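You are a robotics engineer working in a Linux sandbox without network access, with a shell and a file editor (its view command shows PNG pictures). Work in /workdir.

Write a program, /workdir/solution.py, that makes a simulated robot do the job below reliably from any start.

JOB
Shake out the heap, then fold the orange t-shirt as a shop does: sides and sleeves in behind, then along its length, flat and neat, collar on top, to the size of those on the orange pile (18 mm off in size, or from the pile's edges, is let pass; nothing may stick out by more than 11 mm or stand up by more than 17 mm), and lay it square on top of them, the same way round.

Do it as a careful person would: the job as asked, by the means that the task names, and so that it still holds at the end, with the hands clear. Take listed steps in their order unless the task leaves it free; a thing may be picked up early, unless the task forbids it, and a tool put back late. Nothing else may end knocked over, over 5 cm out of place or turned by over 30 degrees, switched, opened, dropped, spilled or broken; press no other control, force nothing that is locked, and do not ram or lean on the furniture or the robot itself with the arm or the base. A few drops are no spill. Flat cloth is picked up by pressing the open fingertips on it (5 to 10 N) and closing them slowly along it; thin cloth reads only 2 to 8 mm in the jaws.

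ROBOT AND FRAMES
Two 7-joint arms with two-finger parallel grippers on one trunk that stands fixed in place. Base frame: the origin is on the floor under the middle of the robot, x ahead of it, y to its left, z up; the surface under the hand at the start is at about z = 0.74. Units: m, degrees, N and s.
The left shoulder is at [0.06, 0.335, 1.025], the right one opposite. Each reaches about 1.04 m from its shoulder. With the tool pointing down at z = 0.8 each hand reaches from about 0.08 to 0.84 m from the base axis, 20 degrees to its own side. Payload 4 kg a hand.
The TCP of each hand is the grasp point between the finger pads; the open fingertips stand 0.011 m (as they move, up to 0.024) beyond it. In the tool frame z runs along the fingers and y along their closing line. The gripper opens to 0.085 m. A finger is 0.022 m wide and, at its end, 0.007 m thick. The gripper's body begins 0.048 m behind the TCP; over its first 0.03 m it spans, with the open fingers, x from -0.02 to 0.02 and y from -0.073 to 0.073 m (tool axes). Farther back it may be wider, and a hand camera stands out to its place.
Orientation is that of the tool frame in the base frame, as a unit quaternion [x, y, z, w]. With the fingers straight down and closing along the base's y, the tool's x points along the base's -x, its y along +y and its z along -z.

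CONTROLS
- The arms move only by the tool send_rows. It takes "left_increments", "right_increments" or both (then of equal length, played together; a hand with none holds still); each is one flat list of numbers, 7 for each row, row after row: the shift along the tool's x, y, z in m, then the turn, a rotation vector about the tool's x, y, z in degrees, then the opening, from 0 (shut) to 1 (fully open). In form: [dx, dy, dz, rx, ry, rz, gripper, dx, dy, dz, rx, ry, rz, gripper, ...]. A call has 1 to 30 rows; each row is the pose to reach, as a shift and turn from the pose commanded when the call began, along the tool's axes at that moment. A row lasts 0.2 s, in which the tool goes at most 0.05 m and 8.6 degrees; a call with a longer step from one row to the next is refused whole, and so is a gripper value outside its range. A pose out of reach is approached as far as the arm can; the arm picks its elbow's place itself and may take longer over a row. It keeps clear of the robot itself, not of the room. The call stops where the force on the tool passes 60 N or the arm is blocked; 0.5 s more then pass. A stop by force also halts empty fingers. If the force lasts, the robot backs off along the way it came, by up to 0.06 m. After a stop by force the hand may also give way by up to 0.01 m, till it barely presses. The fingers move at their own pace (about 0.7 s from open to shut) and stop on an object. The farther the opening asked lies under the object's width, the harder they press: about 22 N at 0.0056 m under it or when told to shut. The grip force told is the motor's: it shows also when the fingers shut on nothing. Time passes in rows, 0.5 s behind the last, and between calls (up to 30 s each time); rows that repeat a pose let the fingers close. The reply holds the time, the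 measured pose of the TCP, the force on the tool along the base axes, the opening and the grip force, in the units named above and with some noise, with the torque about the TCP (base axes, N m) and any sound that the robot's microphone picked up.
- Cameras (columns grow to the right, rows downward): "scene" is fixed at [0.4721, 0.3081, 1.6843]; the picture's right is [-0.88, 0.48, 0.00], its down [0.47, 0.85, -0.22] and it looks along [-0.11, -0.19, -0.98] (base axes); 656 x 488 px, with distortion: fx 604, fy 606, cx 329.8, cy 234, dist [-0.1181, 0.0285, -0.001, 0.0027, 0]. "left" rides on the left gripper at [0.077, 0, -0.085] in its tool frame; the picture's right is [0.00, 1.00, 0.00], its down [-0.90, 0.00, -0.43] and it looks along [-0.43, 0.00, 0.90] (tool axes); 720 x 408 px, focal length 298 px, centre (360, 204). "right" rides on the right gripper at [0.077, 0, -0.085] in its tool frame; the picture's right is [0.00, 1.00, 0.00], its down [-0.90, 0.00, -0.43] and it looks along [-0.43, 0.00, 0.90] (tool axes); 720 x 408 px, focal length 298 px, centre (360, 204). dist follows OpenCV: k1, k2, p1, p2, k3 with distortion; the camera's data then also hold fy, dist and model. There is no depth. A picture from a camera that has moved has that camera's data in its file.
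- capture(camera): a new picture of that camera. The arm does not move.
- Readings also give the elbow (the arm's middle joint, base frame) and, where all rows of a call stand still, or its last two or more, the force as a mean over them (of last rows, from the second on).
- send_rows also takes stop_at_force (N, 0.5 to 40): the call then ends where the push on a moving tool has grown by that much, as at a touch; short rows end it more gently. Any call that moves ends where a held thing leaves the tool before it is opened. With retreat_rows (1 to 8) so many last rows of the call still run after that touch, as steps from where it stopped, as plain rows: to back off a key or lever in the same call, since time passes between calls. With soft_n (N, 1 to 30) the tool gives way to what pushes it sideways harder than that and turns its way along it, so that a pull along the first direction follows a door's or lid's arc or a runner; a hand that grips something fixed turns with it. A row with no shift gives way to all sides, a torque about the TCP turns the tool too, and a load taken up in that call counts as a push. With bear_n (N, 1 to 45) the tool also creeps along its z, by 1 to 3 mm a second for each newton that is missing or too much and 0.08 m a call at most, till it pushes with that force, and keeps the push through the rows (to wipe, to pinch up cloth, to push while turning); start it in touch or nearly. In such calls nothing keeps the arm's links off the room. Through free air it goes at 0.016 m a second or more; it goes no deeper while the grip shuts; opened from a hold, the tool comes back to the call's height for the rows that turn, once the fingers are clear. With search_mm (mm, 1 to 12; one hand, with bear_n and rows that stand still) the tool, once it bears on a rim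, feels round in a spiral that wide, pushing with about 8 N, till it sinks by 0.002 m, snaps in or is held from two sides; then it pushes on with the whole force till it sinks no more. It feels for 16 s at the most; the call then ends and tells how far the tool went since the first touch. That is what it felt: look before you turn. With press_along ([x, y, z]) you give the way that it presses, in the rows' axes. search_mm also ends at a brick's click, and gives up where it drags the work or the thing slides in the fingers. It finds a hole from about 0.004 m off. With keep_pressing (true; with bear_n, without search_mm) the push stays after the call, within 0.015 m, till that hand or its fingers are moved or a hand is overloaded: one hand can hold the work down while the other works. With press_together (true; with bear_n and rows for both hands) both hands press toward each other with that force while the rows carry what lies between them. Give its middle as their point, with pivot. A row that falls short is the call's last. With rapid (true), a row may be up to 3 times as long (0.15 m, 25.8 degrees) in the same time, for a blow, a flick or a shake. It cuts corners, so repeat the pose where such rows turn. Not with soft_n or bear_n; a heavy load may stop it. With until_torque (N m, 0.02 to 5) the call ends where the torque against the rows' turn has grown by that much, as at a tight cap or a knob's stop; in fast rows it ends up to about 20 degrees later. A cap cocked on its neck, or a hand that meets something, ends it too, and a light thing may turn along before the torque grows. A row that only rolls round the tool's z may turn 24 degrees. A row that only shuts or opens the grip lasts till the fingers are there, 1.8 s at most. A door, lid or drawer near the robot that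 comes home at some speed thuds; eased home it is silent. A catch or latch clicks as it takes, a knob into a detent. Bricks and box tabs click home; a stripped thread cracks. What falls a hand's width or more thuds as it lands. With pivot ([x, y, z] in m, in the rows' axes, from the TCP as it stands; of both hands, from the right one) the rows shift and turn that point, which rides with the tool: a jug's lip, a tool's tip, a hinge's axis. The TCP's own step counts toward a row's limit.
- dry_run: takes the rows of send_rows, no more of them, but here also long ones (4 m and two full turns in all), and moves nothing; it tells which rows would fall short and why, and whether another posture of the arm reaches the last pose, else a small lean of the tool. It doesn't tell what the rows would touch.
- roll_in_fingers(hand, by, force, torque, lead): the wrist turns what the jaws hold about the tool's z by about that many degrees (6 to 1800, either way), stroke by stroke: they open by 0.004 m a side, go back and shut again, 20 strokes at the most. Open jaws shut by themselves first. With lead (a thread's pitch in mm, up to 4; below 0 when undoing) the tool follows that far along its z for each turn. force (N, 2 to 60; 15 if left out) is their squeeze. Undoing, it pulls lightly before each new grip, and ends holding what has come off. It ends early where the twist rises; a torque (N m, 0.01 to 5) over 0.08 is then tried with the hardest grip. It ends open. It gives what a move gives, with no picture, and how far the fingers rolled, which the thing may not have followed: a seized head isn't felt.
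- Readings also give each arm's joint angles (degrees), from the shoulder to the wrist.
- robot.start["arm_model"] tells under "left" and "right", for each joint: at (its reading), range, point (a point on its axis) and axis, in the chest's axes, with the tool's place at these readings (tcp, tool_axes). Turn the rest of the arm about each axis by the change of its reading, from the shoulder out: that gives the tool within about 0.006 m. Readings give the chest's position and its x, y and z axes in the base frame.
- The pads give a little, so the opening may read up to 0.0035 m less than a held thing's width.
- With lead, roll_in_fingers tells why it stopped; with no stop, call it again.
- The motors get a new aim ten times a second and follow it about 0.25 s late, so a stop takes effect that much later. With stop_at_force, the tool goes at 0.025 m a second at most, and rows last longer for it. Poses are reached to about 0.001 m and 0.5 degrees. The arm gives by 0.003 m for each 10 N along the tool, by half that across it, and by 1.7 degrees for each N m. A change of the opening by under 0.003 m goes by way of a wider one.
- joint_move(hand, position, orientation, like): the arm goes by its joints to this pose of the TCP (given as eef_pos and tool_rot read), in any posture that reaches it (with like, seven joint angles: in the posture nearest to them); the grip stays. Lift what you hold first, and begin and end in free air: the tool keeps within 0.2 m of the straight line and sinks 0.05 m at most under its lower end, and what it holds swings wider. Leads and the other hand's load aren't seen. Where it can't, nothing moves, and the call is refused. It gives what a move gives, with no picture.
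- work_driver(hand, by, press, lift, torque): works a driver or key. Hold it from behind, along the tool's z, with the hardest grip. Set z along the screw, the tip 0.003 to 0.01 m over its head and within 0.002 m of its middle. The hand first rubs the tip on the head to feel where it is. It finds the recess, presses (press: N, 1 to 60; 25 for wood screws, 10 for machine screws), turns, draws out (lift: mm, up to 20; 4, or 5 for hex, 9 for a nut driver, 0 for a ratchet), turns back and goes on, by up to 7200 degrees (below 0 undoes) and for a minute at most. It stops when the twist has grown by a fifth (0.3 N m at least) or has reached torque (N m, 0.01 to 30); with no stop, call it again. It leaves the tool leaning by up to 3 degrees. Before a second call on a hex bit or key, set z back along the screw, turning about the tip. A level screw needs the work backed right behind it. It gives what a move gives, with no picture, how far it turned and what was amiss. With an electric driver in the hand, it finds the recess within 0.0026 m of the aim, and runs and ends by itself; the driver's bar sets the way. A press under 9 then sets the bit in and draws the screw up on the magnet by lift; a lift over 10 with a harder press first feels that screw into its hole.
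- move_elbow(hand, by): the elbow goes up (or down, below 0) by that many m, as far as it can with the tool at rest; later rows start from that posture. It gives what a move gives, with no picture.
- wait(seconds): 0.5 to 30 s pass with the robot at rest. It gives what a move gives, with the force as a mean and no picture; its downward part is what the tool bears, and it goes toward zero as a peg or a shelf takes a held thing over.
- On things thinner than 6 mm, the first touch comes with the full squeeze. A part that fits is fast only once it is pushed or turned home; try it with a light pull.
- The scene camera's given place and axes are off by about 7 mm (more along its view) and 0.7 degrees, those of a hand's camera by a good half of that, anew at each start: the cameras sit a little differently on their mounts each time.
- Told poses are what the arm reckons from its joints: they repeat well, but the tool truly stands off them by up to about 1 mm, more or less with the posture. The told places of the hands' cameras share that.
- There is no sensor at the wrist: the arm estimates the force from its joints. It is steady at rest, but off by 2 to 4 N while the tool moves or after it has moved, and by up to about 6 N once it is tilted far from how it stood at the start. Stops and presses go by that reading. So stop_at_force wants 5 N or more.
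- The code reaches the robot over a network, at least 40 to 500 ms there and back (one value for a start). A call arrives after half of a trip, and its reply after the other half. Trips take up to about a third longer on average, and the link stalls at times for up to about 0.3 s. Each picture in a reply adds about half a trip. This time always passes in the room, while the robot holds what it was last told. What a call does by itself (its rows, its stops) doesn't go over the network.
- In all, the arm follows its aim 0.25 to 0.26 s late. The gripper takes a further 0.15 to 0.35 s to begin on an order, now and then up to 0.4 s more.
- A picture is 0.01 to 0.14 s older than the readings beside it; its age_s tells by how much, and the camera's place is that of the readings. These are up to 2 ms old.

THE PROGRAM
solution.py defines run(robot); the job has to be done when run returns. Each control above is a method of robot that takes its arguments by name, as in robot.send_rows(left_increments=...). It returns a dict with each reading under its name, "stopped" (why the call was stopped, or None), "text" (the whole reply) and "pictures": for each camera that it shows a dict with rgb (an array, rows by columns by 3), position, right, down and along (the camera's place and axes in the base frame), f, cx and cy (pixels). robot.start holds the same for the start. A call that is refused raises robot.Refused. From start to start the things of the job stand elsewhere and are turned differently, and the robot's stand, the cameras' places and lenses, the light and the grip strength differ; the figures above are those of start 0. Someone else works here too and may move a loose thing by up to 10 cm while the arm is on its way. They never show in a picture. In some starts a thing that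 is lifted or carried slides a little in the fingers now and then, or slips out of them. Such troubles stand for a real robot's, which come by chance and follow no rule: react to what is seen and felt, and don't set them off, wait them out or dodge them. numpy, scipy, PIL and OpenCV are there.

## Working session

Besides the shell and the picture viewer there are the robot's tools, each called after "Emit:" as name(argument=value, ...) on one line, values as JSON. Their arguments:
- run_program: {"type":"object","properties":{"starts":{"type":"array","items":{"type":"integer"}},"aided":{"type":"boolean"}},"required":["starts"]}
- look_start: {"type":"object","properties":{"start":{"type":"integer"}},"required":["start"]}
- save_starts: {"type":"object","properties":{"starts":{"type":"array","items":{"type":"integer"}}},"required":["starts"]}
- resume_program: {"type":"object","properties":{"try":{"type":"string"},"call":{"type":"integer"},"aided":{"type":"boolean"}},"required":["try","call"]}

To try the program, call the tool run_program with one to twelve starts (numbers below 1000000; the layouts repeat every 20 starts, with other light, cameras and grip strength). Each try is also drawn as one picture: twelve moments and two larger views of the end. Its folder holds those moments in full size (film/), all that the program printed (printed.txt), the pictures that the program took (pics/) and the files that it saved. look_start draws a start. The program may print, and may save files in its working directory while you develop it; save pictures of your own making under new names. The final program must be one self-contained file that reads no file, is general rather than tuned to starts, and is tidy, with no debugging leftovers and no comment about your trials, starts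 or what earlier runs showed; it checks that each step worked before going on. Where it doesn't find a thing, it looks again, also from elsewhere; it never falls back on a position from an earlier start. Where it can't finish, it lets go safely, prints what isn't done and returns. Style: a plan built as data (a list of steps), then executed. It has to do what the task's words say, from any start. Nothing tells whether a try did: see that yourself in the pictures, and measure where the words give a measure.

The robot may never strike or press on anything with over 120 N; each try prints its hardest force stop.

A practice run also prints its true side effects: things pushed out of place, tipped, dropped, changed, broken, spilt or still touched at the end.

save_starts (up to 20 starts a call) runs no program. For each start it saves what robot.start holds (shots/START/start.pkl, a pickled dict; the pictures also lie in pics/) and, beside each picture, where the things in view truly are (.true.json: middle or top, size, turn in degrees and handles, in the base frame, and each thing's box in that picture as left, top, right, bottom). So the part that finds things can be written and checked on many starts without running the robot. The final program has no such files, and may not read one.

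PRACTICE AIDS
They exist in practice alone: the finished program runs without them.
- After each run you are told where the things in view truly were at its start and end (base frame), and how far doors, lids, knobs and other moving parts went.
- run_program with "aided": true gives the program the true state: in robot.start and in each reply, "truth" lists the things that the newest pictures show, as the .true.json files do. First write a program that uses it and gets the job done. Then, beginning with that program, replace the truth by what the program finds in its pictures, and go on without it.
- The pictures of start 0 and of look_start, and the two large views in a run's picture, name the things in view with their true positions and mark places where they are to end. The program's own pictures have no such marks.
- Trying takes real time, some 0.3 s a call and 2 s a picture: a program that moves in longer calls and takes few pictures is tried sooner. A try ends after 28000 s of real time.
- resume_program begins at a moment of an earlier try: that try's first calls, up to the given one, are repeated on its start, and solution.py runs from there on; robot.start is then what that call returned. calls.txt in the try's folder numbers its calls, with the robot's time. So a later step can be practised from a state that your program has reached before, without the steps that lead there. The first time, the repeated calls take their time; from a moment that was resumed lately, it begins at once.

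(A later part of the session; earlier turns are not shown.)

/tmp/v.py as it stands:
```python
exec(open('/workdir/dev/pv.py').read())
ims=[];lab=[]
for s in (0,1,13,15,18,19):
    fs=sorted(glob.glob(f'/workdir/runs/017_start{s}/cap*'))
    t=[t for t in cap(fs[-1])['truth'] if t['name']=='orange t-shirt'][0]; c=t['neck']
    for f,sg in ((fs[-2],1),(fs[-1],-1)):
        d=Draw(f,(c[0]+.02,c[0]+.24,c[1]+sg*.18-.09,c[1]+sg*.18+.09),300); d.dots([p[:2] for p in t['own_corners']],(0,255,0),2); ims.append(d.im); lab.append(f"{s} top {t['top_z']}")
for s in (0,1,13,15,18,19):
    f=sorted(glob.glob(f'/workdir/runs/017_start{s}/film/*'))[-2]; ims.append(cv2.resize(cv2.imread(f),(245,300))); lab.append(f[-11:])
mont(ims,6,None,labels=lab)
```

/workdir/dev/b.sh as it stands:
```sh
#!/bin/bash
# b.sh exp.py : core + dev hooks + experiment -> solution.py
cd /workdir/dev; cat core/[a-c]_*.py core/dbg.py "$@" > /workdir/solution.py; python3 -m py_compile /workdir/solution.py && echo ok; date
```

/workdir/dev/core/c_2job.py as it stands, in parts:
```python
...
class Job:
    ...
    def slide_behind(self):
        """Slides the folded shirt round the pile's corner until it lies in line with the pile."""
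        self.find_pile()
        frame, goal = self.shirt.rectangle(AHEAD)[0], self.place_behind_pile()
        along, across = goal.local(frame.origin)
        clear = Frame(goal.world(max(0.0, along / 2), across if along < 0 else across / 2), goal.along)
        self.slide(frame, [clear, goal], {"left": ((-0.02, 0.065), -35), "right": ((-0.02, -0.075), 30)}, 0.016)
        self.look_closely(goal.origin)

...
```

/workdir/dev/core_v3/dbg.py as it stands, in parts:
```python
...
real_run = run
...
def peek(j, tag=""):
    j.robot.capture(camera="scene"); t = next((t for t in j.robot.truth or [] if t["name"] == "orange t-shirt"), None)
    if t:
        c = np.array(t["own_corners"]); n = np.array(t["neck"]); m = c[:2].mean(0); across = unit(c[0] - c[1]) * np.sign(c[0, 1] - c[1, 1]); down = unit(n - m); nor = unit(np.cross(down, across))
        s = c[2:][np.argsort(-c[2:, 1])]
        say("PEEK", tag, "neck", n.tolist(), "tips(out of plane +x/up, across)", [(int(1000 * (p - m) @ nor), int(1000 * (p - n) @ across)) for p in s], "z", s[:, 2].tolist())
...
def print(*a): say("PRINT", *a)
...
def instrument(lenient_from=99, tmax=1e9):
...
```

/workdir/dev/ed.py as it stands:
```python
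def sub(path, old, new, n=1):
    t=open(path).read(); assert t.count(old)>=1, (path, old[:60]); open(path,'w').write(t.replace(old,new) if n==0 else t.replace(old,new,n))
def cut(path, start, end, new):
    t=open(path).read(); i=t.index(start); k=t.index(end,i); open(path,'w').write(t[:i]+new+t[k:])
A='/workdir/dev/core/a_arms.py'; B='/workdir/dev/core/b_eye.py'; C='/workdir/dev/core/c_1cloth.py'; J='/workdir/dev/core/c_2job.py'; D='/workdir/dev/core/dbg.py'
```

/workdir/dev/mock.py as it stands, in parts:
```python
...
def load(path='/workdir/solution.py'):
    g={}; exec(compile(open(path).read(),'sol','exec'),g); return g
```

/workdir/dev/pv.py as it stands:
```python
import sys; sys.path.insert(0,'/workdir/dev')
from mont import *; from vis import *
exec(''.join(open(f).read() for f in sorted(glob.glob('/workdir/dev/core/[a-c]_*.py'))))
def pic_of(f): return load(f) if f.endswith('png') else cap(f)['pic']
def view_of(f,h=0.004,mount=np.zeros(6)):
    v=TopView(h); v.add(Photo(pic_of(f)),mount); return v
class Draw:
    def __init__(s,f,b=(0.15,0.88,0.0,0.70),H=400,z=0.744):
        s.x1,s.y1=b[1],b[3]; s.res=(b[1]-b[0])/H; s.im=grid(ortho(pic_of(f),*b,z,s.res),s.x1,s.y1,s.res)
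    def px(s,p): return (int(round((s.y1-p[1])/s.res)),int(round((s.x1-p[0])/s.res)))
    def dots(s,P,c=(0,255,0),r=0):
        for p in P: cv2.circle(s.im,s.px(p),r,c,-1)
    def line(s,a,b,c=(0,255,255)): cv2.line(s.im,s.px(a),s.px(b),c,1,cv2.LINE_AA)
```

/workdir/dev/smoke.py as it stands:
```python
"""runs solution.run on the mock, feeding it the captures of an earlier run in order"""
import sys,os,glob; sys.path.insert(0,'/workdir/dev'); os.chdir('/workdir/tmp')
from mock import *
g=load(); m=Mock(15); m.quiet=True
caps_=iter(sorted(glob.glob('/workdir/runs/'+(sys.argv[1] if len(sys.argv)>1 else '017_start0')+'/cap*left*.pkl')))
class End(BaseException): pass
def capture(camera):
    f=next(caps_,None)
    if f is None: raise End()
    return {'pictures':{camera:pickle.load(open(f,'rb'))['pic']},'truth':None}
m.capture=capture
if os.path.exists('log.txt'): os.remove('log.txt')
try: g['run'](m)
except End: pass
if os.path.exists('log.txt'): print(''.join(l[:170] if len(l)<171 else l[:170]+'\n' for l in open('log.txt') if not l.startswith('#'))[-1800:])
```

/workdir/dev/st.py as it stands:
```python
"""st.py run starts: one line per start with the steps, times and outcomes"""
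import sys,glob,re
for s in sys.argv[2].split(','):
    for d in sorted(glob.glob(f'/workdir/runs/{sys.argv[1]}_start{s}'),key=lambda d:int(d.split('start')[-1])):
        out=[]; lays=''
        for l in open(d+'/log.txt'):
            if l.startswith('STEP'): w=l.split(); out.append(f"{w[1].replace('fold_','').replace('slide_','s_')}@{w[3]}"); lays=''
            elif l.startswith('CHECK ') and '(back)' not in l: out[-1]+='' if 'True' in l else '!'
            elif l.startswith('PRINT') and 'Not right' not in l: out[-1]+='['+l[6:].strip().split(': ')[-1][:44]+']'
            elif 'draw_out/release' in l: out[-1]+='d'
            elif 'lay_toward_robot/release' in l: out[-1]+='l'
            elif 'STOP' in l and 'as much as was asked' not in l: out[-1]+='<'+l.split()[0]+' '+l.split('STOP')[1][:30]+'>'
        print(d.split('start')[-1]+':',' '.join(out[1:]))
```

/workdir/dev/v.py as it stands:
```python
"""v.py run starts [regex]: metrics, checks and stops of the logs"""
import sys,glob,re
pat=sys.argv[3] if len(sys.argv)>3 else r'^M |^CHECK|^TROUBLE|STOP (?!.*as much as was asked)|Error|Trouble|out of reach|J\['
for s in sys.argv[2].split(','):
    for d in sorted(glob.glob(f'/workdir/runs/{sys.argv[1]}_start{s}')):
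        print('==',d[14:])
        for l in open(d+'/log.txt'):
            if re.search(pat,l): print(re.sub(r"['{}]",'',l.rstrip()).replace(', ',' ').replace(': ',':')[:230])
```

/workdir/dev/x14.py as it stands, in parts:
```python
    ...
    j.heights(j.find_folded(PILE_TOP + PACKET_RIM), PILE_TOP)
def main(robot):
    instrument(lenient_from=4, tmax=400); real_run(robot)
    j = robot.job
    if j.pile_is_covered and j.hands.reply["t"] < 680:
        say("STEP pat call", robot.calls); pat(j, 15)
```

View /workdir/tmp/a.jpg

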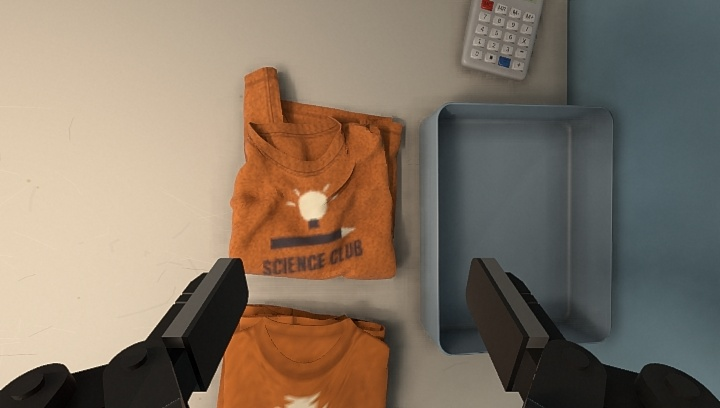

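```bash
cd /workdir/dev && python3 - <<'E'
from ed import *
sub(J,'{"left": ((-0.02, 0.065), -35), "right": ((-0.02, -0.075), 30)}','{"left": ((-0.02, 0.078), -35), "right": ((-0.02, -0.062), 30)}')
open('x15.py','w').write('def main(robot):\n    instrument(lenient_from=4, tmax=470); real_run(robot)\n')
E
sh b.sh x15.py; python3 m9.py 2>&1 | grep -v "j2'\|wall" | cut -c1-150; python3 smoke.py 050_start2 | tail -3;  python3 smoke.py 051_start21 | tail -3
```

```text
ok
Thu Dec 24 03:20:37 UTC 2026
-- (1, 0.205, 0.635, (0.37, -0.07, 3)) tr 0.289 aslant [0.87  0.402] 40 straight [0.78 0.19]
call 68 come_down/pinch/nip {'arms': (0.037, 'wrist', 'wrist')}
call 87 slip_off/lay_on_pile {'arms': (0.042, 'wrist', 'cam'), 'left j3': (-71.166,)}
call 88 photo/is_on_pile {'left j5': (-160.925,)}
285.39999999999975
-- (14, 0.305, 0.585, (0.543, -0.087, 6)) tr 0.269 aslant [0.87  0.402] 34 straight [0.835 0.178]
call 56 come_down/pinch/nip {'arms': (0.03, 'upper', 'fore')}
278.1999999999999
-- (5, 0.205, 0.635, (0.414, -0.054, 27)) tr 0.335 aslant [0.87  0.402] 40 straight [0.78 0.25]
call 86 slip_off/lay_on_pile {'left j3': (70.675,)}
call 87 photo/is_on_pile {'left j7': (-176.315,)}
293.0999999999999
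-- (3, 0.205, 0.635, (0.393, -0.039, -9)) tr 0.335 aslant [0.87  0.402] 40 straight [0.78  0.228]
287.19999999999993
-- (2, 0.205, 0.635, (0.54, -0.03, 20)) tr 0.333 aslant [0.87 0.44] 31 straight [0.78  0.266]
call 55 come_down/pinch/nip {'arms': (0.008, 'upper', 'fore')}
290.8999999999999
-- (4, 0.205, 0.635, (0.5, -0.09, -9)) tr 0.283 aslant [0.87  0.414] 40 straight [0.78  0.182]
call 56 come_down/pinch/nip {'arms': (0.041, 'upper', 'fore')}
call 68 come_down/pinch/nip {'arms': (0.039, 'wrist', 'wrist')}
286.5999999999999
-- (0, 0.255, 0.635, (0.448, -0.059, 22)) tr 0.327 aslant [0.87  0.402] 40 straight [0.785 0.238]
289.6999999999999
CHECK is_strip False 
STEP slide_straight call 161 t 350

PRINT Not right yet: shake out the heap.
PRINT take_stock: the cloth is not in sight.
```

```bash
cd /workdir/dev && python3 smoke.py 051_start22 | cut -c1-140 | tail -22; grep -c Traceback /workdir/tmp/log.txt; python3 smoke.py 050_start7 | cut -c1-140 | tail -4; grep -c Traceback /workdir/tmp/log.txt
```

```text
M heights [13, 32, 50, 63, 64] at [-45, -23]
CHECK is_neat False 
STEP slide_behind call 158 t 324
M slide_behind {'size': [274, 446], 'box': [322, 482], 'out': 36, 'off': [-225, 360], 'turn': -12.9, 'let': [-96, -138], 'pile': [240, 231]}
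CHECK is_behind_pile False 
STEP lay_on_pile call 174 t 345
PRINT lay_on_pile: the cloth is not in sight.
PRINT Not right yet: lay it on the pile.
CHECK is_on_pile False (back)
CHECK is_behind_pile False (back)
CHECK is_neat False (back)
CHECK lies_straight False (back)
CHECK is_strip False (back)
CHECK lies_aslant False (back)
CHECK is_half_folded False (back)
CHECK has_right_sleeve_out False (back)
CHECK is_face_down False (back)
CHECK is_flat False (back)
CHECK is_spread False (back)
CHECK sees_shirt True (back)
STEP shake_out call 198 t 371

0
CHECK is_spread False (back)
CHECK sees_shirt True (back)
STEP shake_out call 177 t 371

0
```

Emit:
run_program(starts=[40,42,43,44,45,46,47,48,49,52,53,55], aided=true)

```text
start 40: the program ran to its end; ended at 462 s after 214 calls; force stops 0; side effects: none; picture: runs/052_start40/film.png
truly, at the start (base frame, m): orange t-shirt middle [0.486, 0.308, 0.776], its own corners (two of the hem, then the upper outer ends) [[0.559, 0.304, 0.743], [0.474, 0.287, 0.76], [0.47, 0.409, 0.741], [0.54, 0.231, 0.741]], the middle of its top edge [0.393, 0.356, 0.742], 17% lying open; folded orange t-shirt middle [0.448, -0.059, 0.771], turned -80.0 degrees; folded orange t-shirt middle [0.459, -0.047, 0.75], turned -82.0 degrees; pink wiping cloth middle [0.625, 0.759, 0.766], its own corners [[0.66, 0.67, 0.754], [0.649, 0.741, 0.745], [0.591, 0.881, 0.786], [0.663, 0.7, 0.777]], 24% lying open; grey school sock middle [0.446, 0.814, 0.748], its own corners (two of the hem, then the upper outer ends) [[0.48, 0.956, 0.749], [0.38, 0.82, 0.749], [0.456, 0.662, 0.75], [0.505, 0.69, 0.751]], the middle of its top edge [0.45, 0.842, 0.745], 100% lying open; sock tray middle [0.4, 0.813, 0.746], turned -90.0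 degrees; grey school sock middle [0.362, 0.814, 0.748], its own corners (two of the hem, then the upper outer ends) [[0.397, 0.956, 0.749], [0.296, 0.82, 0.749], [0.372, 0.662, 0.75], [0.421, 0.69, 0.751]], the middle of its top edge [0.366, 0.842, 0.745], 100% lying open; washing tray middle [0.645, 0.813, 0.757], turned -90.0 degrees
truly, at the end (base frame, m): orange t-shirt middle [0.441, -0.062, 0.793], its own corners (two of the hem, then the upper outer ends) [[0.565, 0.019, 0.787], [0.574, -0.093, 0.791], [0.422, -0.069, 0.797], [0.41, -0.065, 0.786]], the middle of its top edge [0.555, -0.046, 0.788], 29% lying open; folded orange t-shirt middle [0.447, -0.059, 0.771], turned -80.0 degrees; folded orange t-shirt middle [0.459, -0.047, 0.75], turned -82.0 degrees; shirt tub middle [0.689, -0.362, 0.775], turned -1.0 degrees

start 42: the program ran to its end; ended at 528 s after 215 calls; force stops 0; side effects: none; picture: runs/052_start42/film.png
truly, at the start (base frame, m): orange t-shirt middle [0.444, 0.322, 0.776], its own corners (two of the hem, then the upper outer ends) [[0.371, 0.326, 0.743], [0.456, 0.343, 0.76], [0.46, 0.221, 0.741], [0.39, 0.399, 0.741]], the middle of its top edge [0.537, 0.274, 0.742], 17% lying open; folded orange t-shirt middle [0.383, -0.071, 0.771], turned -80.0 degrees; folded orange t-shirt middle [0.395, -0.058, 0.75], turned -83.0 degrees; pink wiping cloth middle [0.576, 0.758, 0.766], its own corners [[0.61, 0.67, 0.754], [0.599, 0.741, 0.745], [0.541, 0.881, 0.786], [0.614, 0.699, 0.777]], 24% lying open
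truly, at the end (base frame, m): orange t-shirt middle [0.374, -0.071, 0.794], its own corners (two of the hem, then the upper outer ends) [[0.498, -0.013, 0.788], [0.492, -0.105, 0.79], [0.327, -0.114, 0.788], [0.3, -0.001, 0.791]], the middle of its top edge [0.487, -0.063, 0.788], 29% lying open; folded orange t-shirt middle [0.382, -0.07, 0.771], turned -80.0 degrees; shirt tub middle [0.64, -0.355, 0.775], turned 0.0 degrees; folded orange t-shirt middle [0.395, -0.058, 0.75], turned -83.0 degrees

start 43: the program ran to its end; ended at 335 s after 176 calls; force stops 0; side effects: none; picture: runs/052_start43/film.png
truly, at the start (base frame, m): orange t-shirt middle [0.444, 0.322, 0.776], its own corners (two of the hem, then the upper outer ends) [[0.371, 0.326, 0.743], [0.456, 0.344, 0.76], [0.459, 0.221, 0.741], [0.39, 0.399, 0.741]], the middle of its top edge [0.537, 0.274, 0.742], 17% lying open; folded orange t-shirt middle [0.393, -0.039, 0.771], turned -99.0 degrees; pink wiping cloth middle [0.575, 0.759, 0.766], its own corners [[0.61, 0.67, 0.754], [0.599, 0.741, 0.745], [0.541, 0.881, 0.786], [0.613, 0.7, 0.777]], 24% lying open; grey school sock middle [0.396, 0.814, 0.748], its own corners (two of the hem, then the upper outer ends) [[0.43, 0.956, 0.749], [0.33, 0.82, 0.749], [0.406, 0.662, 0.75], [0.455, 0.69, 0.751]], the middle of its top edge [0.4, 0.842, 0.745], 100% lying open; folded orange t-shirt middle [0.402, -0.044, 0.75], turned -102.0 degrees; sock tray middle [0.35, 0.813, 0.746], turned -90.0 degrees; grey school sock middle [0.312, 0.814, 0.748], its own corners (two of the hem, then the upper outer ends) [[0.347, 0.956, 0.749], [0.246, 0.82, 0.749], [0.322, 0.662, 0.75], [0.371, 0.69, 0.751]], the middle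 of its top edge [0.316, 0.842, 0.745], 100% lying open; washing tray middle [0.595, 0.813, 0.757], turned -90.0 degrees; blue wiping cloth middle [0.595, 0.9, 0.762], its own corners [[0.638, 0.883, 0.745], [0.582, 0.81, 0.746], [0.58, 0.938, 0.775], [0.653, 0.987, 0.757]], 24% lying open
truly, at the end (base frame, m): orange t-shirt middle [0.383, -0.034, 0.792], its own corners (two of the hem, then the upper outer ends) [[0.533, 0.002, 0.787], [0.507, -0.111, 0.792], [0.361, -0.007, 0.793], [0.321, -0.035, 0.787]], the middle of its top edge [0.497, -0.043, 0.788], 31% lying open; folded orange t-shirt middle [0.393, -0.039, 0.771], turned -99.0 degrees; shirt tub middle [0.64, -0.355, 0.775], turned 0.0 degrees

start 44: the program ran to its end; ended at 393 s after 190 calls; force stops 0; side effects: none; picture: runs/052_start44/film.png
truly, at the start (base frame, m): orange t-shirt middle [0.444, 0.322, 0.776], its own corners (two of the hem, then the upper outer ends) [[0.371, 0.326, 0.743], [0.456, 0.344, 0.76], [0.459, 0.221, 0.741], [0.39, 0.399, 0.741]], the middle of its top edge [0.537, 0.274, 0.742], 17% lying open; folded orange t-shirt middle [0.399, -0.079, 0.771], turned -98.0 degrees; folded orange t-shirt middle [0.408, -0.083, 0.75], turned -100.0 degrees; pink wiping cloth middle [0.575, 0.759, 0.766], its own corners [[0.61, 0.67, 0.754], [0.599, 0.741, 0.745], [0.541, 0.881, 0.786], [0.613, 0.7, 0.777]], 24% lying open; grey school sock middle [0.396, 0.814, 0.748], its own corners (two of the hem, then the upper outer ends) [[0.43, 0.956, 0.749], [0.33, 0.82, 0.749], [0.406, 0.662, 0.75], [0.455, 0.69, 0.751]], the middle of its top edge [0.4, 0.842, 0.745], 100% lying open; sock tray middle [0.35, 0.813, 0.746], turned -90.0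 degrees; grey school sock middle [0.312, 0.814, 0.748], its own corners (two of the hem, then the upper outer ends) [[0.347, 0.956, 0.749], [0.246, 0.82, 0.749], [0.322, 0.662, 0.75], [0.371, 0.69, 0.751]], the middle of its top edge [0.316, 0.842, 0.745], 100% lying open
truly, at the end (base frame, m): orange t-shirt middle [0.39, -0.081, 0.792], its own corners (two of the hem, then the upper outer ends) [[0.528, -0.058, 0.793], [0.508, -0.153, 0.79], [0.391, -0.05, 0.791], [0.355, -0.103, 0.786]], the middle of its top edge [0.499, -0.097, 0.788], 29% lying open; folded orange t-shirt middle [0.396, -0.08, 0.771], turned -98.0 degrees; shirt tub middle [0.631, -0.356, 0.775], turned -1.0 degrees; folded orange t-shirt middle [0.408, -0.083, 0.75], turned -100.0 degrees

start 45: the program ran to its end; ended at 311 s after 143 calls; force stops 0; side effects: none; picture: runs/052_start45/film.png
truly, at the start (base frame, m): orange t-shirt middle [0.444, 0.322, 0.776], its own corners (two of the hem, then the upper outer ends) [[0.371, 0.326, 0.743], [0.456, 0.343, 0.76], [0.46, 0.221, 0.741], [0.39, 0.399, 0.741]], the middle of its top edge [0.537, 0.274, 0.742], 17% lying open; folded orange t-shirt middle [0.434, -0.054, 0.771], turned -90.0 degrees; folded orange t-shirt middle [0.442, -0.051, 0.75], turned -92.0 degrees; grey school sock middle [0.396, 0.814, 0.748], its own corners (two of the hem, then the upper outer ends) [[0.431, 0.955, 0.749], [0.33, 0.82, 0.749], [0.406, 0.662, 0.75], [0.455, 0.69, 0.751]], the middle of its top edge [0.401, 0.842, 0.745], 100% lying open; pink wiping cloth middle [0.576, 0.758, 0.766], its own corners [[0.61, 0.67, 0.754], [0.599, 0.741, 0.745], [0.541, 0.881, 0.786], [0.614, 0.699, 0.777]], 24% lying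 open; grey school sock middle [0.312, 0.814, 0.748], its own corners (two of the hem, then the upper outer ends) [[0.347, 0.955, 0.749], [0.246, 0.82, 0.749], [0.322, 0.662, 0.75], [0.371, 0.69, 0.751]], the middle of its top edge [0.317, 0.842, 0.745], 100% lying open; sock tray middle [0.35, 0.813, 0.746], turned -90.0 degrees; washing tray middle [0.595, 0.813, 0.757], turned -90.0 degrees
truly, at the end (base frame, m): orange t-shirt middle [0.424, -0.053, 0.793], its own corners (two of the hem, then the upper outer ends) [[0.556, 0.004, 0.787], [0.551, -0.101, 0.791], [0.384, -0.055, 0.786], [0.367, 0.026, 0.793]], the middle of its top edge [0.54, -0.047, 0.788], 28% lying open; shirt tub middle [0.623, -0.359, 0.775], turned 2.0 degrees; folded orange t-shirt middle [0.442, -0.051, 0.75], turned -92.0 degrees

start 46: the program ran to its end; ended at 329 s after 151 calls; force stops 0; side effects: none; picture: runs/052_start46/film.png
truly, at the start (base frame, m): orange t-shirt middle [0.444, 0.322, 0.776], its own corners (two of the hem, then the upper outer ends) [[0.371, 0.326, 0.743], [0.456, 0.344, 0.76], [0.459, 0.221, 0.741], [0.39, 0.399, 0.741]], the middle of its top edge [0.537, 0.274, 0.742], 17% lying open; folded orange t-shirt middle [0.366, -0.069, 0.771], turned -87.0 degrees; folded orange t-shirt middle [0.376, -0.063, 0.75], turned -90.0 degrees
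truly, at the end (base frame, m): orange t-shirt middle [0.359, -0.086, 0.792], its own corners (two of the hem, then the upper outer ends) [[0.491, -0.028, 0.788], [0.493, -0.13, 0.791], [0.339, -0.059, 0.79], [0.319, -0.108, 0.786]], the middle of its top edge [0.477, -0.073, 0.788], 30% lying open; folded orange t-shirt middle [0.371, -0.083, 0.771], turned -83.0 degrees; shirt tub middle [0.638, -0.354, 0.775], turned 0.0 degrees; folded orange t-shirt middle [0.384, -0.072, 0.75], turned -86.0 degrees

start 47: the program ran to its end; ended at 344 s after 161 calls; force stops 0; side effects: none; picture: runs/052_start47/film.png
truly, at the start (base frame, m): orange t-shirt middle [0.444, 0.322, 0.776], its own corners (two of the hem, then the upper outer ends) [[0.371, 0.326, 0.743], [0.456, 0.344, 0.76], [0.459, 0.221, 0.741], [0.39, 0.399, 0.741]], the middle of its top edge [0.537, 0.274, 0.742], 17% lying open; folded orange t-shirt middle [0.433, -0.058, 0.771], turned -85.0 degrees; folded orange t-shirt middle [0.445, -0.05, 0.75], turned -88.0 degrees
truly, at the end (base frame, m): orange t-shirt middle [0.424, -0.057, 0.793], its own corners (two of the hem, then the upper outer ends) [[0.563, 0.001, 0.787], [0.557, -0.113, 0.793], [0.41, -0.031, 0.794], [0.374, 0.029, 0.799]], the middle of its top edge [0.534, -0.051, 0.788], 30% lying open; folded orange t-shirt middle [0.431, -0.058, 0.771], turned -86.0 degrees; shirt tub middle [0.64, -0.355, 0.775], turned 0.0 degrees; folded orange t-shirt middle [0.444, -0.05, 0.75], turned -88.0 degrees

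start 48: the program ran to its end; ended at 512 s after 242 calls; force stops 0; side effects: none; picture: runs/052_start48/film.png
truly, at the start (base frame, m): orange t-shirt middle [0.444, 0.322, 0.776], its own corners (two of the hem, then the upper outer ends) [[0.371, 0.326, 0.743], [0.456, 0.343, 0.76], [0.46, 0.221, 0.741], [0.39, 0.399, 0.741]], the middle of its top edge [0.537, 0.274, 0.742], 17% lying open; folded orange t-shirt middle [0.435, -0.053, 0.771], turned -96.0 degrees; folded orange t-shirt middle [0.444, -0.056, 0.75], turned -99.0 degrees
truly, at the end (base frame, m): orange t-shirt middle [0.424, -0.05, 0.792], its own corners (two of the hem, then the upper outer ends) [[0.567, -0.017, 0.793], [0.541, -0.121, 0.795], [0.423, -0.003, 0.798], [0.404, -0.055, 0.786]], the middle of its top edge [0.54, -0.057, 0.788], 30% lying open; shirt tub middle [0.59, -0.361, 0.775], turned -2.0 degrees; folded orange t-shirt middle [0.444, -0.056, 0.75], turned -99.0 degrees

start 49: the program ran to its end; ended at 536 s after 237 calls; force stops 0; side effects: none; picture: runs/052_start49/film.png
truly, at the start (base frame, m): orange t-shirt middle [0.436, 0.308, 0.776], its own corners (two of the hem, then the upper outer ends) [[0.509, 0.304, 0.743], [0.424, 0.287, 0.76], [0.42, 0.409, 0.741], [0.49, 0.231, 0.741]], the middle of its top edge [0.343, 0.356, 0.742], 17% lying open; folded orange t-shirt middle [0.399, -0.084, 0.771], turned -84.0 degrees; folded orange t-shirt middle [0.411, -0.076, 0.75], turned -87.0 degrees; grey school sock middle [0.396, 0.814, 0.748], its own corners (two of the hem, then the upper outer ends) [[0.43, 0.956, 0.749], [0.33, 0.82, 0.749], [0.406, 0.662, 0.75], [0.455, 0.69,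 0.751]], the middle of its top edge [0.4, 0.842, 0.745], 100% lying open; grey school sock middle [0.312, 0.814, 0.748], its own corners (two of the hem, then the upper outer ends) [[0.347, 0.956, 0.749], [0.246, 0.82, 0.749], [0.322, 0.662, 0.75], [0.371, 0.69, 0.751]], the middle of its top edge [0.316, 0.842, 0.745], 100% lying open; pink wiping cloth middle [0.575, 0.759, 0.766], its own corners [[0.61, 0.67, 0.754], [0.599, 0.741, 0.745], [0.541, 0.881, 0.786], [0.613, 0.7, 0.777]], 24% lying open; sock tray middle [0.35, 0.813, 0.746], turned -90.0 degrees
truly, at the end (base frame, m): orange t-shirt middle [0.39, -0.087, 0.793], its own corners (two of the hem, then the upper outer ends) [[0.519, -0.036, 0.789], [0.52, -0.123, 0.791], [0.389, -0.058, 0.798], [0.358, -0.088, 0.795]], the middle of its top edge [0.507, -0.082, 0.788], 28% lying open; folded orange t-shirt middle [0.399, -0.084, 0.771], turned -84.0 degrees; shirt tub middle [0.627, -0.362, 0.775], turned -1.0 degrees; folded orange t-shirt middle [0.411, -0.076, 0.75], turned -87.0 degrees

start 52: the program ran to its end; ended at 361 s after 150 calls; force stops 0; side effects: none; picture: runs/052_start52/film.png
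truly, at the start (base frame, m): orange t-shirt middle [0.444, 0.322, 0.776], its own corners (two of the hem, then the upper outer ends) [[0.371, 0.326, 0.743], [0.456, 0.343, 0.76], [0.46, 0.221, 0.741], [0.39, 0.399, 0.741]], the middle of its top edge [0.537, 0.274, 0.742], 17% lying open; folded orange t-shirt middle [0.414, -0.054, 0.771], turned -63.0 degrees; folded orange t-shirt middle [0.42, -0.045, 0.75], turned -66.0 degrees; pink wiping cloth middle [0.576, 0.758, 0.766], its own corners [[0.61, 0.67, 0.754], [0.599, 0.741, 0.745], [0.541, 0.881, 0.786], [0.614, 0.699, 0.777]], 24% lying open; grey school sock middle [0.396, 0.814, 0.748], its own corners (two of the hem, then the upper outer ends) [[0.431, 0.955, 0.749], [0.33, 0.82, 0.749], [0.406, 0.662, 0.75], [0.455, 0.69, 0.751]], the middle of its top edge [0.401, 0.842, 0.745], 100% lying open; sock tray middle [0.35, 0.813, 0.746], turned -90.0 degrees; washing tray middle [0.595, 0.813, 0.757], turned -90.0 degrees; grey school sock middle [0.312, 0.814, 0.748], its own corners (two of the hem, then the upper outer ends) [[0.347, 0.955, 0.749], [0.246, 0.82, 0.749], [0.322, 0.662, 0.75], [0.371, 0.69, 0.751]], the middle of its top edge [0.317, 0.842, 0.745], 100% lying open; blue wiping cloth middle [0.595, 0.9, 0.762], its own corners [[0.639, 0.883, 0.745], [0.583, 0.809, 0.746], [0.58, 0.938, 0.775], [0.653, 0.986, 0.757]], 24% lying open
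truly, at the end (base frame, m): orange t-shirt middle [0.403, -0.055, 0.793], its own corners (two of the hem, then the upper outer ends) [[0.5, 0.045, 0.794], [0.54, -0.041, 0.791], [0.384, -0.029, 0.796], [0.377, -0.083, 0.786]], the middle of its top edge [0.502, 0.0, 0.788], 29% lying open; folded orange t-shirt middle [0.414, -0.054, 0.771], turned -63.0 degrees; shirt tub middle [0.64, -0.355, 0.775], turned 0.0 degrees; folded orange t-shirt middle [0.42, -0.045, 0.75], turned -66.0 degrees

start 53: the program ran to its end; ended at 302 s after 147 calls; force stops 0; side effects: none; picture: runs/052_start53/film.png
truly, at the start (base frame, m): orange t-shirt middle [0.494, 0.322, 0.776], its own corners (two of the hem, then the upper outer ends) [[0.421, 0.326, 0.743], [0.506, 0.344, 0.76], [0.509, 0.221, 0.741], [0.44, 0.399, 0.741]], the middle of its top edge [0.587, 0.275, 0.742], 17% lying open; folded orange t-shirt middle [0.463, -0.072, 0.771], turned -73.0 degrees; folded orange t-shirt middle [0.473, -0.059, 0.75], turned -76.0 degrees; pink wiping cloth middle [0.625, 0.759, 0.766], its own corners [[0.66, 0.67, 0.754], [0.649, 0.741, 0.745], [0.591, 0.881, 0.786], [0.663, 0.7, 0.777]], 24% lying open; grey school sock middle [0.446, 0.814, 0.748], its own corners (two of the hem, then the upper outer ends) [[0.48, 0.956, 0.749], [0.38, 0.82, 0.749], [0.456, 0.662, 0.75], [0.505, 0.69, 0.751]], the middle of its top edge [0.45, 0.842, 0.745], 100% lying open; grey school sock middle [0.362, 0.814, 0.748], its own corners (two of the hem, then the upper outer ends) [[0.397, 0.956, 0.749], [0.296, 0.82, 0.749], [0.372, 0.662, 0.75], [0.421, 0.69, 0.751]], the middle of its top edge [0.366, 0.842, 0.745], 100% lying open; sock tray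 middle [0.4, 0.813, 0.746], turned -90.0 degrees
truly, at the end (base frame, m): orange t-shirt middle [0.454, -0.073, 0.793], its own corners (two of the hem, then the upper outer ends) [[0.575, 0.016, 0.786], [0.584, -0.106, 0.792], [0.448, -0.062, 0.797], [0.407, -0.098, 0.79]], the middle of its top edge [0.56, -0.024, 0.788], 30% lying open; folded orange t-shirt middle [0.472, -0.059, 0.75], turned -76.0 degrees; shirt tub middle [0.665, -0.358, 0.775], turned 2.0 degrees

start 55: the program ran to its end; ended at 668 s after 284 calls; force stops 2, the hardest at 60 N; side effects: none; picture: runs/052_start55/film.png
truly, at the start (base frame, m): orange t-shirt middle [0.436, 0.308, 0.776], its own corners (two of the hem, then the upper outer ends) [[0.509, 0.304, 0.743], [0.424, 0.287, 0.76], [0.42, 0.409, 0.741], [0.49, 0.231, 0.741]], the middle of its top edge [0.343, 0.356, 0.742], 17% lying open; folded orange t-shirt middle [0.394, -0.072, 0.771], turned -79.0 degrees; folded orange t-shirt middle [0.405, -0.059, 0.75], turned -82.0 degrees
truly, at the end (base frame, m): orange t-shirt middle [0.384, -0.078, 0.793], its own corners (two of the hem, then the upper outer ends) [[0.514, -0.005, 0.791], [0.512, -0.104, 0.794], [0.341, -0.119, 0.794], [0.341, -0.091, 0.786]], the middle of its top edge [0.495, -0.053, 0.787], 29% lying open; shirt tub middle [0.612, -0.364, 0.775], turned 1.0 degrees; folded orange t-shirt middle [0.405, -0.059, 0.75], turned -82.0 degrees
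```

```bash
cd /workdir/dev; python3 st.py 052 '*'; python3 v.py 052 '*' '^M (fold_length|lay_on|heights)' | sed 's/ let:.*pile:/ pile:/' ; python3 pk.py 052 '*' -k=-1 -c 8 -H 200 >/dev/null
```

```text
40: shake_out@12dll lay_flat@69 turn_face_down@81l s_left@115[a move fell short (out of reach).] right@133 s_aslant@145 left@158 s_straight@171 length@177! s_behind@187 lay_on_pile@195[The shirt lies folded on the pile.]
42: shake_out@15dlllll lay_flat@120 turn_face_down@132 s_left@132! right@139 s_aslant@146! left@159 s_straight@172 length@178! s_behind@188! lay_on_pile@196[The shirt lies folded on the pile.]
43: shake_out@12dl lay_flat@49 turn_face_down@63 s_left@63 right@71 s_aslant@85 left@99 s_straight@112 length@118! s_behind@128 lay_on_pile@137![The shirt lies folded on the pile.]
44: shake_out@15dlll lay_flat@89 turn_face_down@102 s_left@102 right@108 s_aslant@116 left@130 s_straight@145 length@152 s_behind@162 lay_on_pile@172![The shirt lies folded on the pile.]
45: shake_out@9dl lay_flat@53 turn_face_down@68 s_left@68 right@77 s_aslant@84! left@94 s_straight@105 length@111! s_behind@121 lay_on_pile@129[The shirt lies folded on the pile.]
46: shake_out@14dl lay_flat@52 turn_face_down@63 s_left@63[a move fell short (out of reach).] right@74 s_aslant@81 left@95 s_straight@108 length@114! s_behind@124 lay_on_pile@132[The shirt lies folded on the pile.]
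47: shake_out@10dl lay_flat@53 turn_face_down@67 s_left@67 right@74 s_aslant@82! left@95 s_straight@109 length@117! s_behind@128 lay_on_pile@136![The shirt lies folded on the pile.]
48: shake_out@8dl[no sleeve shows.] shake_out@51dll lay_flat@113 turn_face_down@127l s_left@160 right@167 s_aslant@174 left@185 s_straight@194 length@200! s_behind@213 lay_on_pile@223![The shirt lies folded on the pile.]
49: shake_out@15dllll lay_flat@105 turn_face_down@118l s_left@153 right@159 s_aslant@166 left@179 s_straight@192 length@198! s_behind@208 lay_on_pile@216[The shirt lies folded on the pile.]
52: shake_out@10dl lay_flat@50 turn_face_down@63 s_left@63 right@70 s_aslant@78 left@92 s_straight@107 length@114 s_behind@125 lay_on_pile@134[The shirt lies folded on the pile.]
53: shake_out@9dl lay_flat@48 turn_face_down@60 s_left@60 right@71 s_aslant@84 left@92 s_straight@104! length@112 s_behind@122 lay_on_pile@131![The shirt lies folded on the pile.]
55: shake_out@15dll lay_flat@72 turn_face_down@85<#102  stopped in row 5 (left hand):><#103  stopped in row 4 (left hand):>[a move fell short (out of reach).] shake_out@117dll lay_flat@155 turn_face_down@166l s_left@200! right@209 s_aslant@216 left@229 s_straight@242 length@248 s_behind@258 lay_on_pile@266![The shirt lies folded on the pile.]
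== 052_start40
M fold_length size:[233 214] box:[241 219] out:4 off:[-14 240] turn:-10.3 pile:[232 210]
M heights [13 26 37 41 42] at [-98 -86]
M lay_on_pile size:[240 216] box:[247 221] out:3 off:[4 -3] turn:-0.3 pile:[232 209]
M heights [14 27 35 39 40] at [-61 39]
== 052_start42
M fold_length size:[227 212] box:[244 216] out:11 off:[38 235] turn:-6.1 pile:[232 208]
M heights [10 25 35 40 41] at [-89 -85]
M lay_on_pile size:[234 212] box:[242 214] out:5 off:[2 -2] turn:-2.0 pile:[230 208]
M heights [11 25 32 37 37] at [-45 5]
== 052_start43
M fold_length size:[238 222] box:[244 222] out:3 off:[-60 319] turn:9.9 pile:[238 214]
M heights [10 24 34 39 41] at [-93 -84]
M lay_on_pile size:[238 223] box:[245 228] out:6 off:[5 3] turn:0.1 pile:[231 209]
M heights [9 23 29 34 35] at [-63 19]
== 052_start44
M fold_length size:[232 210] box:[239 221] out:5 off:[-54 309] turn:8.5 pile:[229 209]
M heights [10 21 29 32 33] at [-97 -93]
M lay_on_pile size:[236 212] box:[242 218] out:5 off:[6 -3] turn:-0.2 pile:[230 209]
M heights [13 24 30 33 35] at [73 -79]
== 052_start45
M fold_length size:[235 216] box:[241 220] out:3 off:[-50 256] turn:-0.4 pile:[234 208]
M heights [12 26 39 44 45] at [-85 81]
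M lay_on_pile size:[237 217] box:[243 221] out:4 off:[3 1] turn:1.6 pile:[232 208]
M heights [13 28 34 37 38] at [-54 63]
== 052_start46
M fold_length size:[232 218] box:[242 223] out:8 off:[46 243] turn:-6.7 pile:[232 210]
M heights [13 23 33 38 39] at [-92 -91]
M lay_on_pile size:[240 214] box:[246 221] out:4 off:[1 -3] turn:-1.7 pile:[232 209]
M heights [13 23 30 33 33] at [-93 -43]
== 052_start47
M fold_length size:[236 222] box:[242 224] out:5 off:[-30 252] turn:-4.1 pile:[233 211]
M heights [13 26 39 43 44] at [-96 -85]
M lay_on_pile size:[243 217] box:[250 222] out:6 off:[5 -3] turn:-1.6 pile:[233 210]
M heights [11 23 32 37 38] at [-109 -101]
== 052_start48
M fold_length size:[231 219] box:[242 224] out:7 off:[-86 301] turn:7.2 pile:[228 207]
M heights [12 24 32 40 42] at [-94 -83]
M lay_on_pile size:[239 221] box:[246 227] out:7 off:[4 -2] turn:-1.2 pile:[232 209]
M heights [10 22 28 32 32] at [-109 -63]
== 052_start49
M fold_length size:[230 210] box:[246 210] out:10 off:[13 249] turn:-3.5 pile:[232 211]
M heights [12 24 33 40 41] at [-76 -82]
M lay_on_pile size:[235 210] box:[238 216] out:2 off:[3 0] turn:-1.2 pile:[232 208]
M heights [10 19 27 31 32] at [-54 28]
== 052_start52
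M fold_length size:[231 211] box:[242 216] out:9 off:[81 164] turn:-26.7 pile:[234 208]
M heights [15 26 33 36 36] at [-64 47]
M lay_on_pile size:[240 215] box:[244 218] out:2 off:[1 0] turn:0.2 pile:[233 208]
M heights [14 24 31 33 34] at [-113 89]
== 052_start53
M fold_length size:[235 224] box:[248 230] out:10 off:[5 228] turn:-15.3 pile:[238 215]
M heights [13 24 32 36 37] at [-95 -96]
M lay_on_pile size:[240 223] box:[250 226] out:7 off:[3 -3] turn:-0.0 pile:[232 210]
== 052_start55
M fold_length size:[234 214] box:[242 218] out:5 off:[35 232] turn:-9.1 pile:[232 211]
M heights [15 26 36 40 41] at [-86 -80]
M lay_on_pile size:[241 216] box:[249 222] out:7 off:[2 -3] turn:0.2 pile:[232 211]
```

View /workdir/tmp/a.jpg

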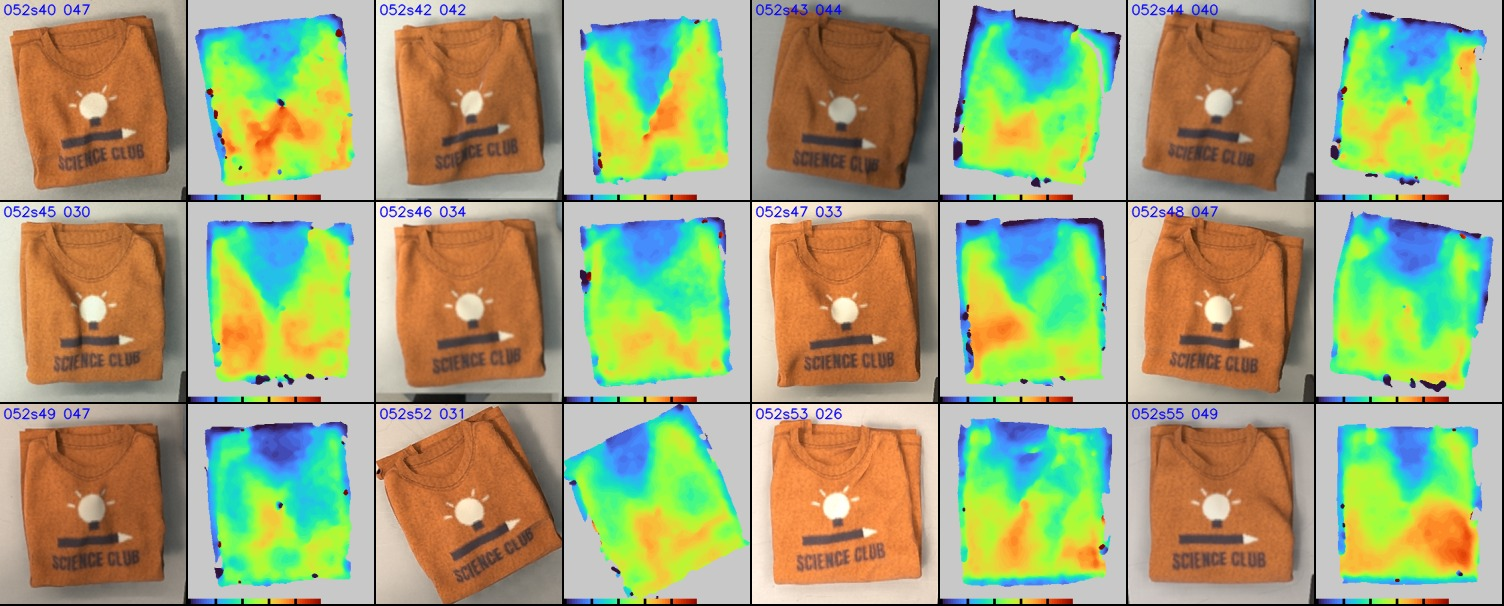

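```bash
cd /workdir/dev && cat > fin.py <<'E'
"""fin.py run: true end state against the top shirt of the pile (aided runs)"""
import pickle,glob,sys,numpy as np
for d in sorted(glob.glob(f'/workdir/runs/{sys.argv[1]}_start*'),key=lambda d:int(d.split('start')[-1])):
    pile=None
    for f in sorted(glob.glob(d+'/cap*')):
        for x in pickle.load(open(f,'rb'))['truth'] or []:
            if x['name']=='folded orange t-shirt' and x['centre'][2]>.76: pile=x
            if x['name']=='orange t-shirt': t=x
    a=np.radians(pile['yaw']+90); R=np.array([[np.cos(a),np.sin(a)],[-np.sin(a),np.cos(a)]]); loc=lambda p:(np.array(p)[...,:2]-pile['centre'][:2])@R.T*1000
    c=loc(t['corners']+t['own_corners']+[t['neck']]); C=c[:4]
    print(d.split('start')[-1],'top',round((t['top_z']-.781)*1000),'edges(near,far,right,left; + = beyond)',[int(round(v)) for v in(-c[:,0].min()-122,c[:,0].max()-122,-c[:,1].min()-107.5,c[:,1].max()-107.5)],'corners',' '.join('%d,%d'%tuple(p) for p in sorted(C.tolist(),key=lambda p:(p[0]>0,p[1]))),'neck %d,%d'%tuple(c[-1]))
E
python3 fin.py 052; grep -n -B3 -A6 "STOP" /workdir/runs/052_start55/log.txt | grep -v "as much as" | sed -n 1,60p | cut -c1-260 | grep -A12 -B6 "#102"; for s in 40 46; do grep -B5 "fell short" /workdir/runs/052_start$s/log.txt | cut -c1-330; done
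```

```text
40 top 36 edges(near,far,right,left; + = beyond) [-11, 11, 9, -2] corners -111,-94 -97,105 115,-116 133,100 neck 108,-5
42 top 37 edges(near,far,right,left; + = beyond) [-8, 6, 9, 3] corners -113,-92 -101,110 110,-116 127,92 neck 104,-11
43 top 35 edges(near,far,right,left; + = beyond) [-10, 10, 6, 7] corners -112,-96 -111,106 121,-113 130,114 neck 103,12
44 top 34 edges(near,far,right,left; + = beyond) [-11, 6, 5, -7] corners -110,-102 -103,100 120,-112 126,97 neck 104,-2
45 top 35 edges(near,far,right,left; + = beyond) [-14, 4, -1, 2] corners -107,-103 -103,97 125,-106 126,110 neck 109,6
46 top 32 edges(near,far,right,left; + = beyond) [-2, 7, 13, -2] corners -120,-95 -110,105 112,-120 128,98 neck 106,-2
47 top 37 edges(near,far,right,left; + = beyond) [-13, 14, 7, -3] corners -108,-105 -103,104 121,-114 133,101 neck 103,0
48 top 34 edges(near,far,right,left; + = beyond) [-13, 9, 9, -4] corners -109,-104 -107,103 116,-116 131,96 neck 104,8
49 top 34 edges(near,far,right,left; + = beyond) [-5, 4, 6, -7] corners -117,-94 -108,100 113,-113 125,97 neck 107,-9
52 top 34 edges(near,far,right,left; + = beyond) [-9, 3, -2, -4] corners -112,-95 -113,103 115,-105 124,96 neck 102,8
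53 top 37 edges(near,far,right,left; + = beyond) [-11, 13, 6, -1] corners -110,-99 -108,102 114,-113 132,106 neck 109,18
55 top 36 edges(near,far,right,left; + = beyond) [-5, 10, 4, -1] corners -117,-100 -105,106 115,-111 132,99 neck 102,0
--
108-#96 r1280 t211 nip/pinch/come_down L[0.655, 0.131, 0.773] w38.7 F1 R[0.274, 0.124, 0.775] w38.4 F4 
109-#97 r1304 t214 spread/nip/pinch L[0.639, 0.136, 0.768] w3.5 F7 R[0.289, 0.137, 0.768] w4.5 F9 
110-#98 r1353 t218 turn_face_down/spread/lay_toward_robot L[0.577, 0.509, 1.26] w3.5 F2 R[0.573, 0.152, 1.256] w3.5 F6 
112-#100 r1380 t222 turn_face_down/spread/lay_toward_robot L[0.575, 0.538, 1.26] w3.5 F3 R[0.574, 0.124, 1.257] w3.5 F6 
113-#101 r1394 t224 spread/lay_toward_robot/shake L[0.575, 0.538, 1.259] w3.5 F5 R[0.574, 0.124, 1.257] w3.5 F8 
114:#102 r1406 t226 turn_face_down/spread/lay_toward_robot L[0.703, 0.535, 1.227] w3.5 F4 R[0.704, 0.124, 1.222] w3.5 F6 STOP stopped in row 5 (left hand): the force on the tool passed its limit at 60 N (the readings are from after the 
115:#103 r1419 t227 turn_face_down/spread/lay_toward_robot L[0.731, 0.54, 1.214] w3.5 F23 R[0.737, 0.124, 1.213] w3.5 F7 STOP stopped in row 4 (left hand): the force on the tool passed its limit at 60 N (the readings are from after the 
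116-#104 r1462 t231 turn_face_down/spread/lay_toward_robot L[0.282, 0.563, 0.803] w3.5 F7 R[0.3, 0.136, 0.776] w3.5 F4 
117-PRINT turn_face_down: a move fell short (out of reach).
118-PRINT Not right yet: turn it face down.
119-#105 r1499 t235 succeeds/take_stock/let_go R[0.3, 0.135, 0.88] w38.4 F2 
120-#106 r1507 t236 take_stock/let_go/ease L[0.282, 0.565, 0.804] w3.5 F1 E[0.17, 0.5, 1.4] 
121-#107 r1528 t239 succeeds/take_stock/let_go R[0.471, -0.26, 1.013] w38.4 F3 
--
148-#129 r1777 t294 nip/pinch/come_down L[0.628, 0.504, 0.773] w38.1 F2 R[0.339, 0.134, 0.772] w38.4 F3 
149-#130 r1796 t297 spread/nip/pinch L[0.613, 0.494, 0.767] w3.5 F8 R[0.352, 0.148, 0.768] w3.5 F8 
150-#131 r1825 t301 shake_out/spread/lay_toward_robot L[0.575, 0.552, 1.258] w3.5 F1 R[0.576, 0.118, 1.255] w3.5 F7 
152-#133 r1852 t305 shake_out/spread/lay_toward_robot L[0.575, 0.596, 1.26] w3.5 F3 R[0.574, 0.073, 1.258] w3.5 F5 
#116 r1711 t263 slide/come_down/ease R[0.47, -0.259, 1.012] w38.8 F2 E[0.19, -0.36, 1.42] 
#117 r1718 t267 slide/slide/come_down L[0.736, 0.43, 0.776] w25.6 F2 R[0.425, 0.417, 0.774] w25.6 F1 
#118 r1735 t270 slide_left/slide/slide L[0.743, 0.431, 0.768] w26.0 F11 R[0.43, 0.427, 0.767] w26.0 F11 
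#119 r1750 t272 slide_left/slide/slide L[0.744, 0.528, 0.768] w26.0 F9 R[0.427, 0.519, 0.765] w26.0 F9 
#120 r1757 t273 slide_left/slide/slide L[0.742, 0.53, 0.839] w25.6 F1 R[0.425, 0.516, 0.831] w25.6 F4 
PRINT slide_left: a move fell short (out of reach).
STEP slide_left call 63 t 125
#64 r917 t131 slide/slide/come_down L[0.713, 0.405, 0.775] w26.0 F2 R[0.402, 0.382, 0.773] w26.0 F2 
#65 r936 t133 slide_left/slide/slide L[0.721, 0.404, 0.768] w26.5 F11 R[0.406, 0.39, 0.768] w26.5 F11 
#66 r954 t135 slide_left/slide/slide L[0.721, 0.502, 0.768] w26.5 F11 R[0.404, 0.482, 0.767] w26.5 F11 
#67 r960 t136 slide_left/slide/slide L[0.718, 0.505, 0.838] w26.0 F2 R[0.402, 0.48, 0.832] w26.0 F2 
PRINT slide_left: a move fell short (out of reach).
```

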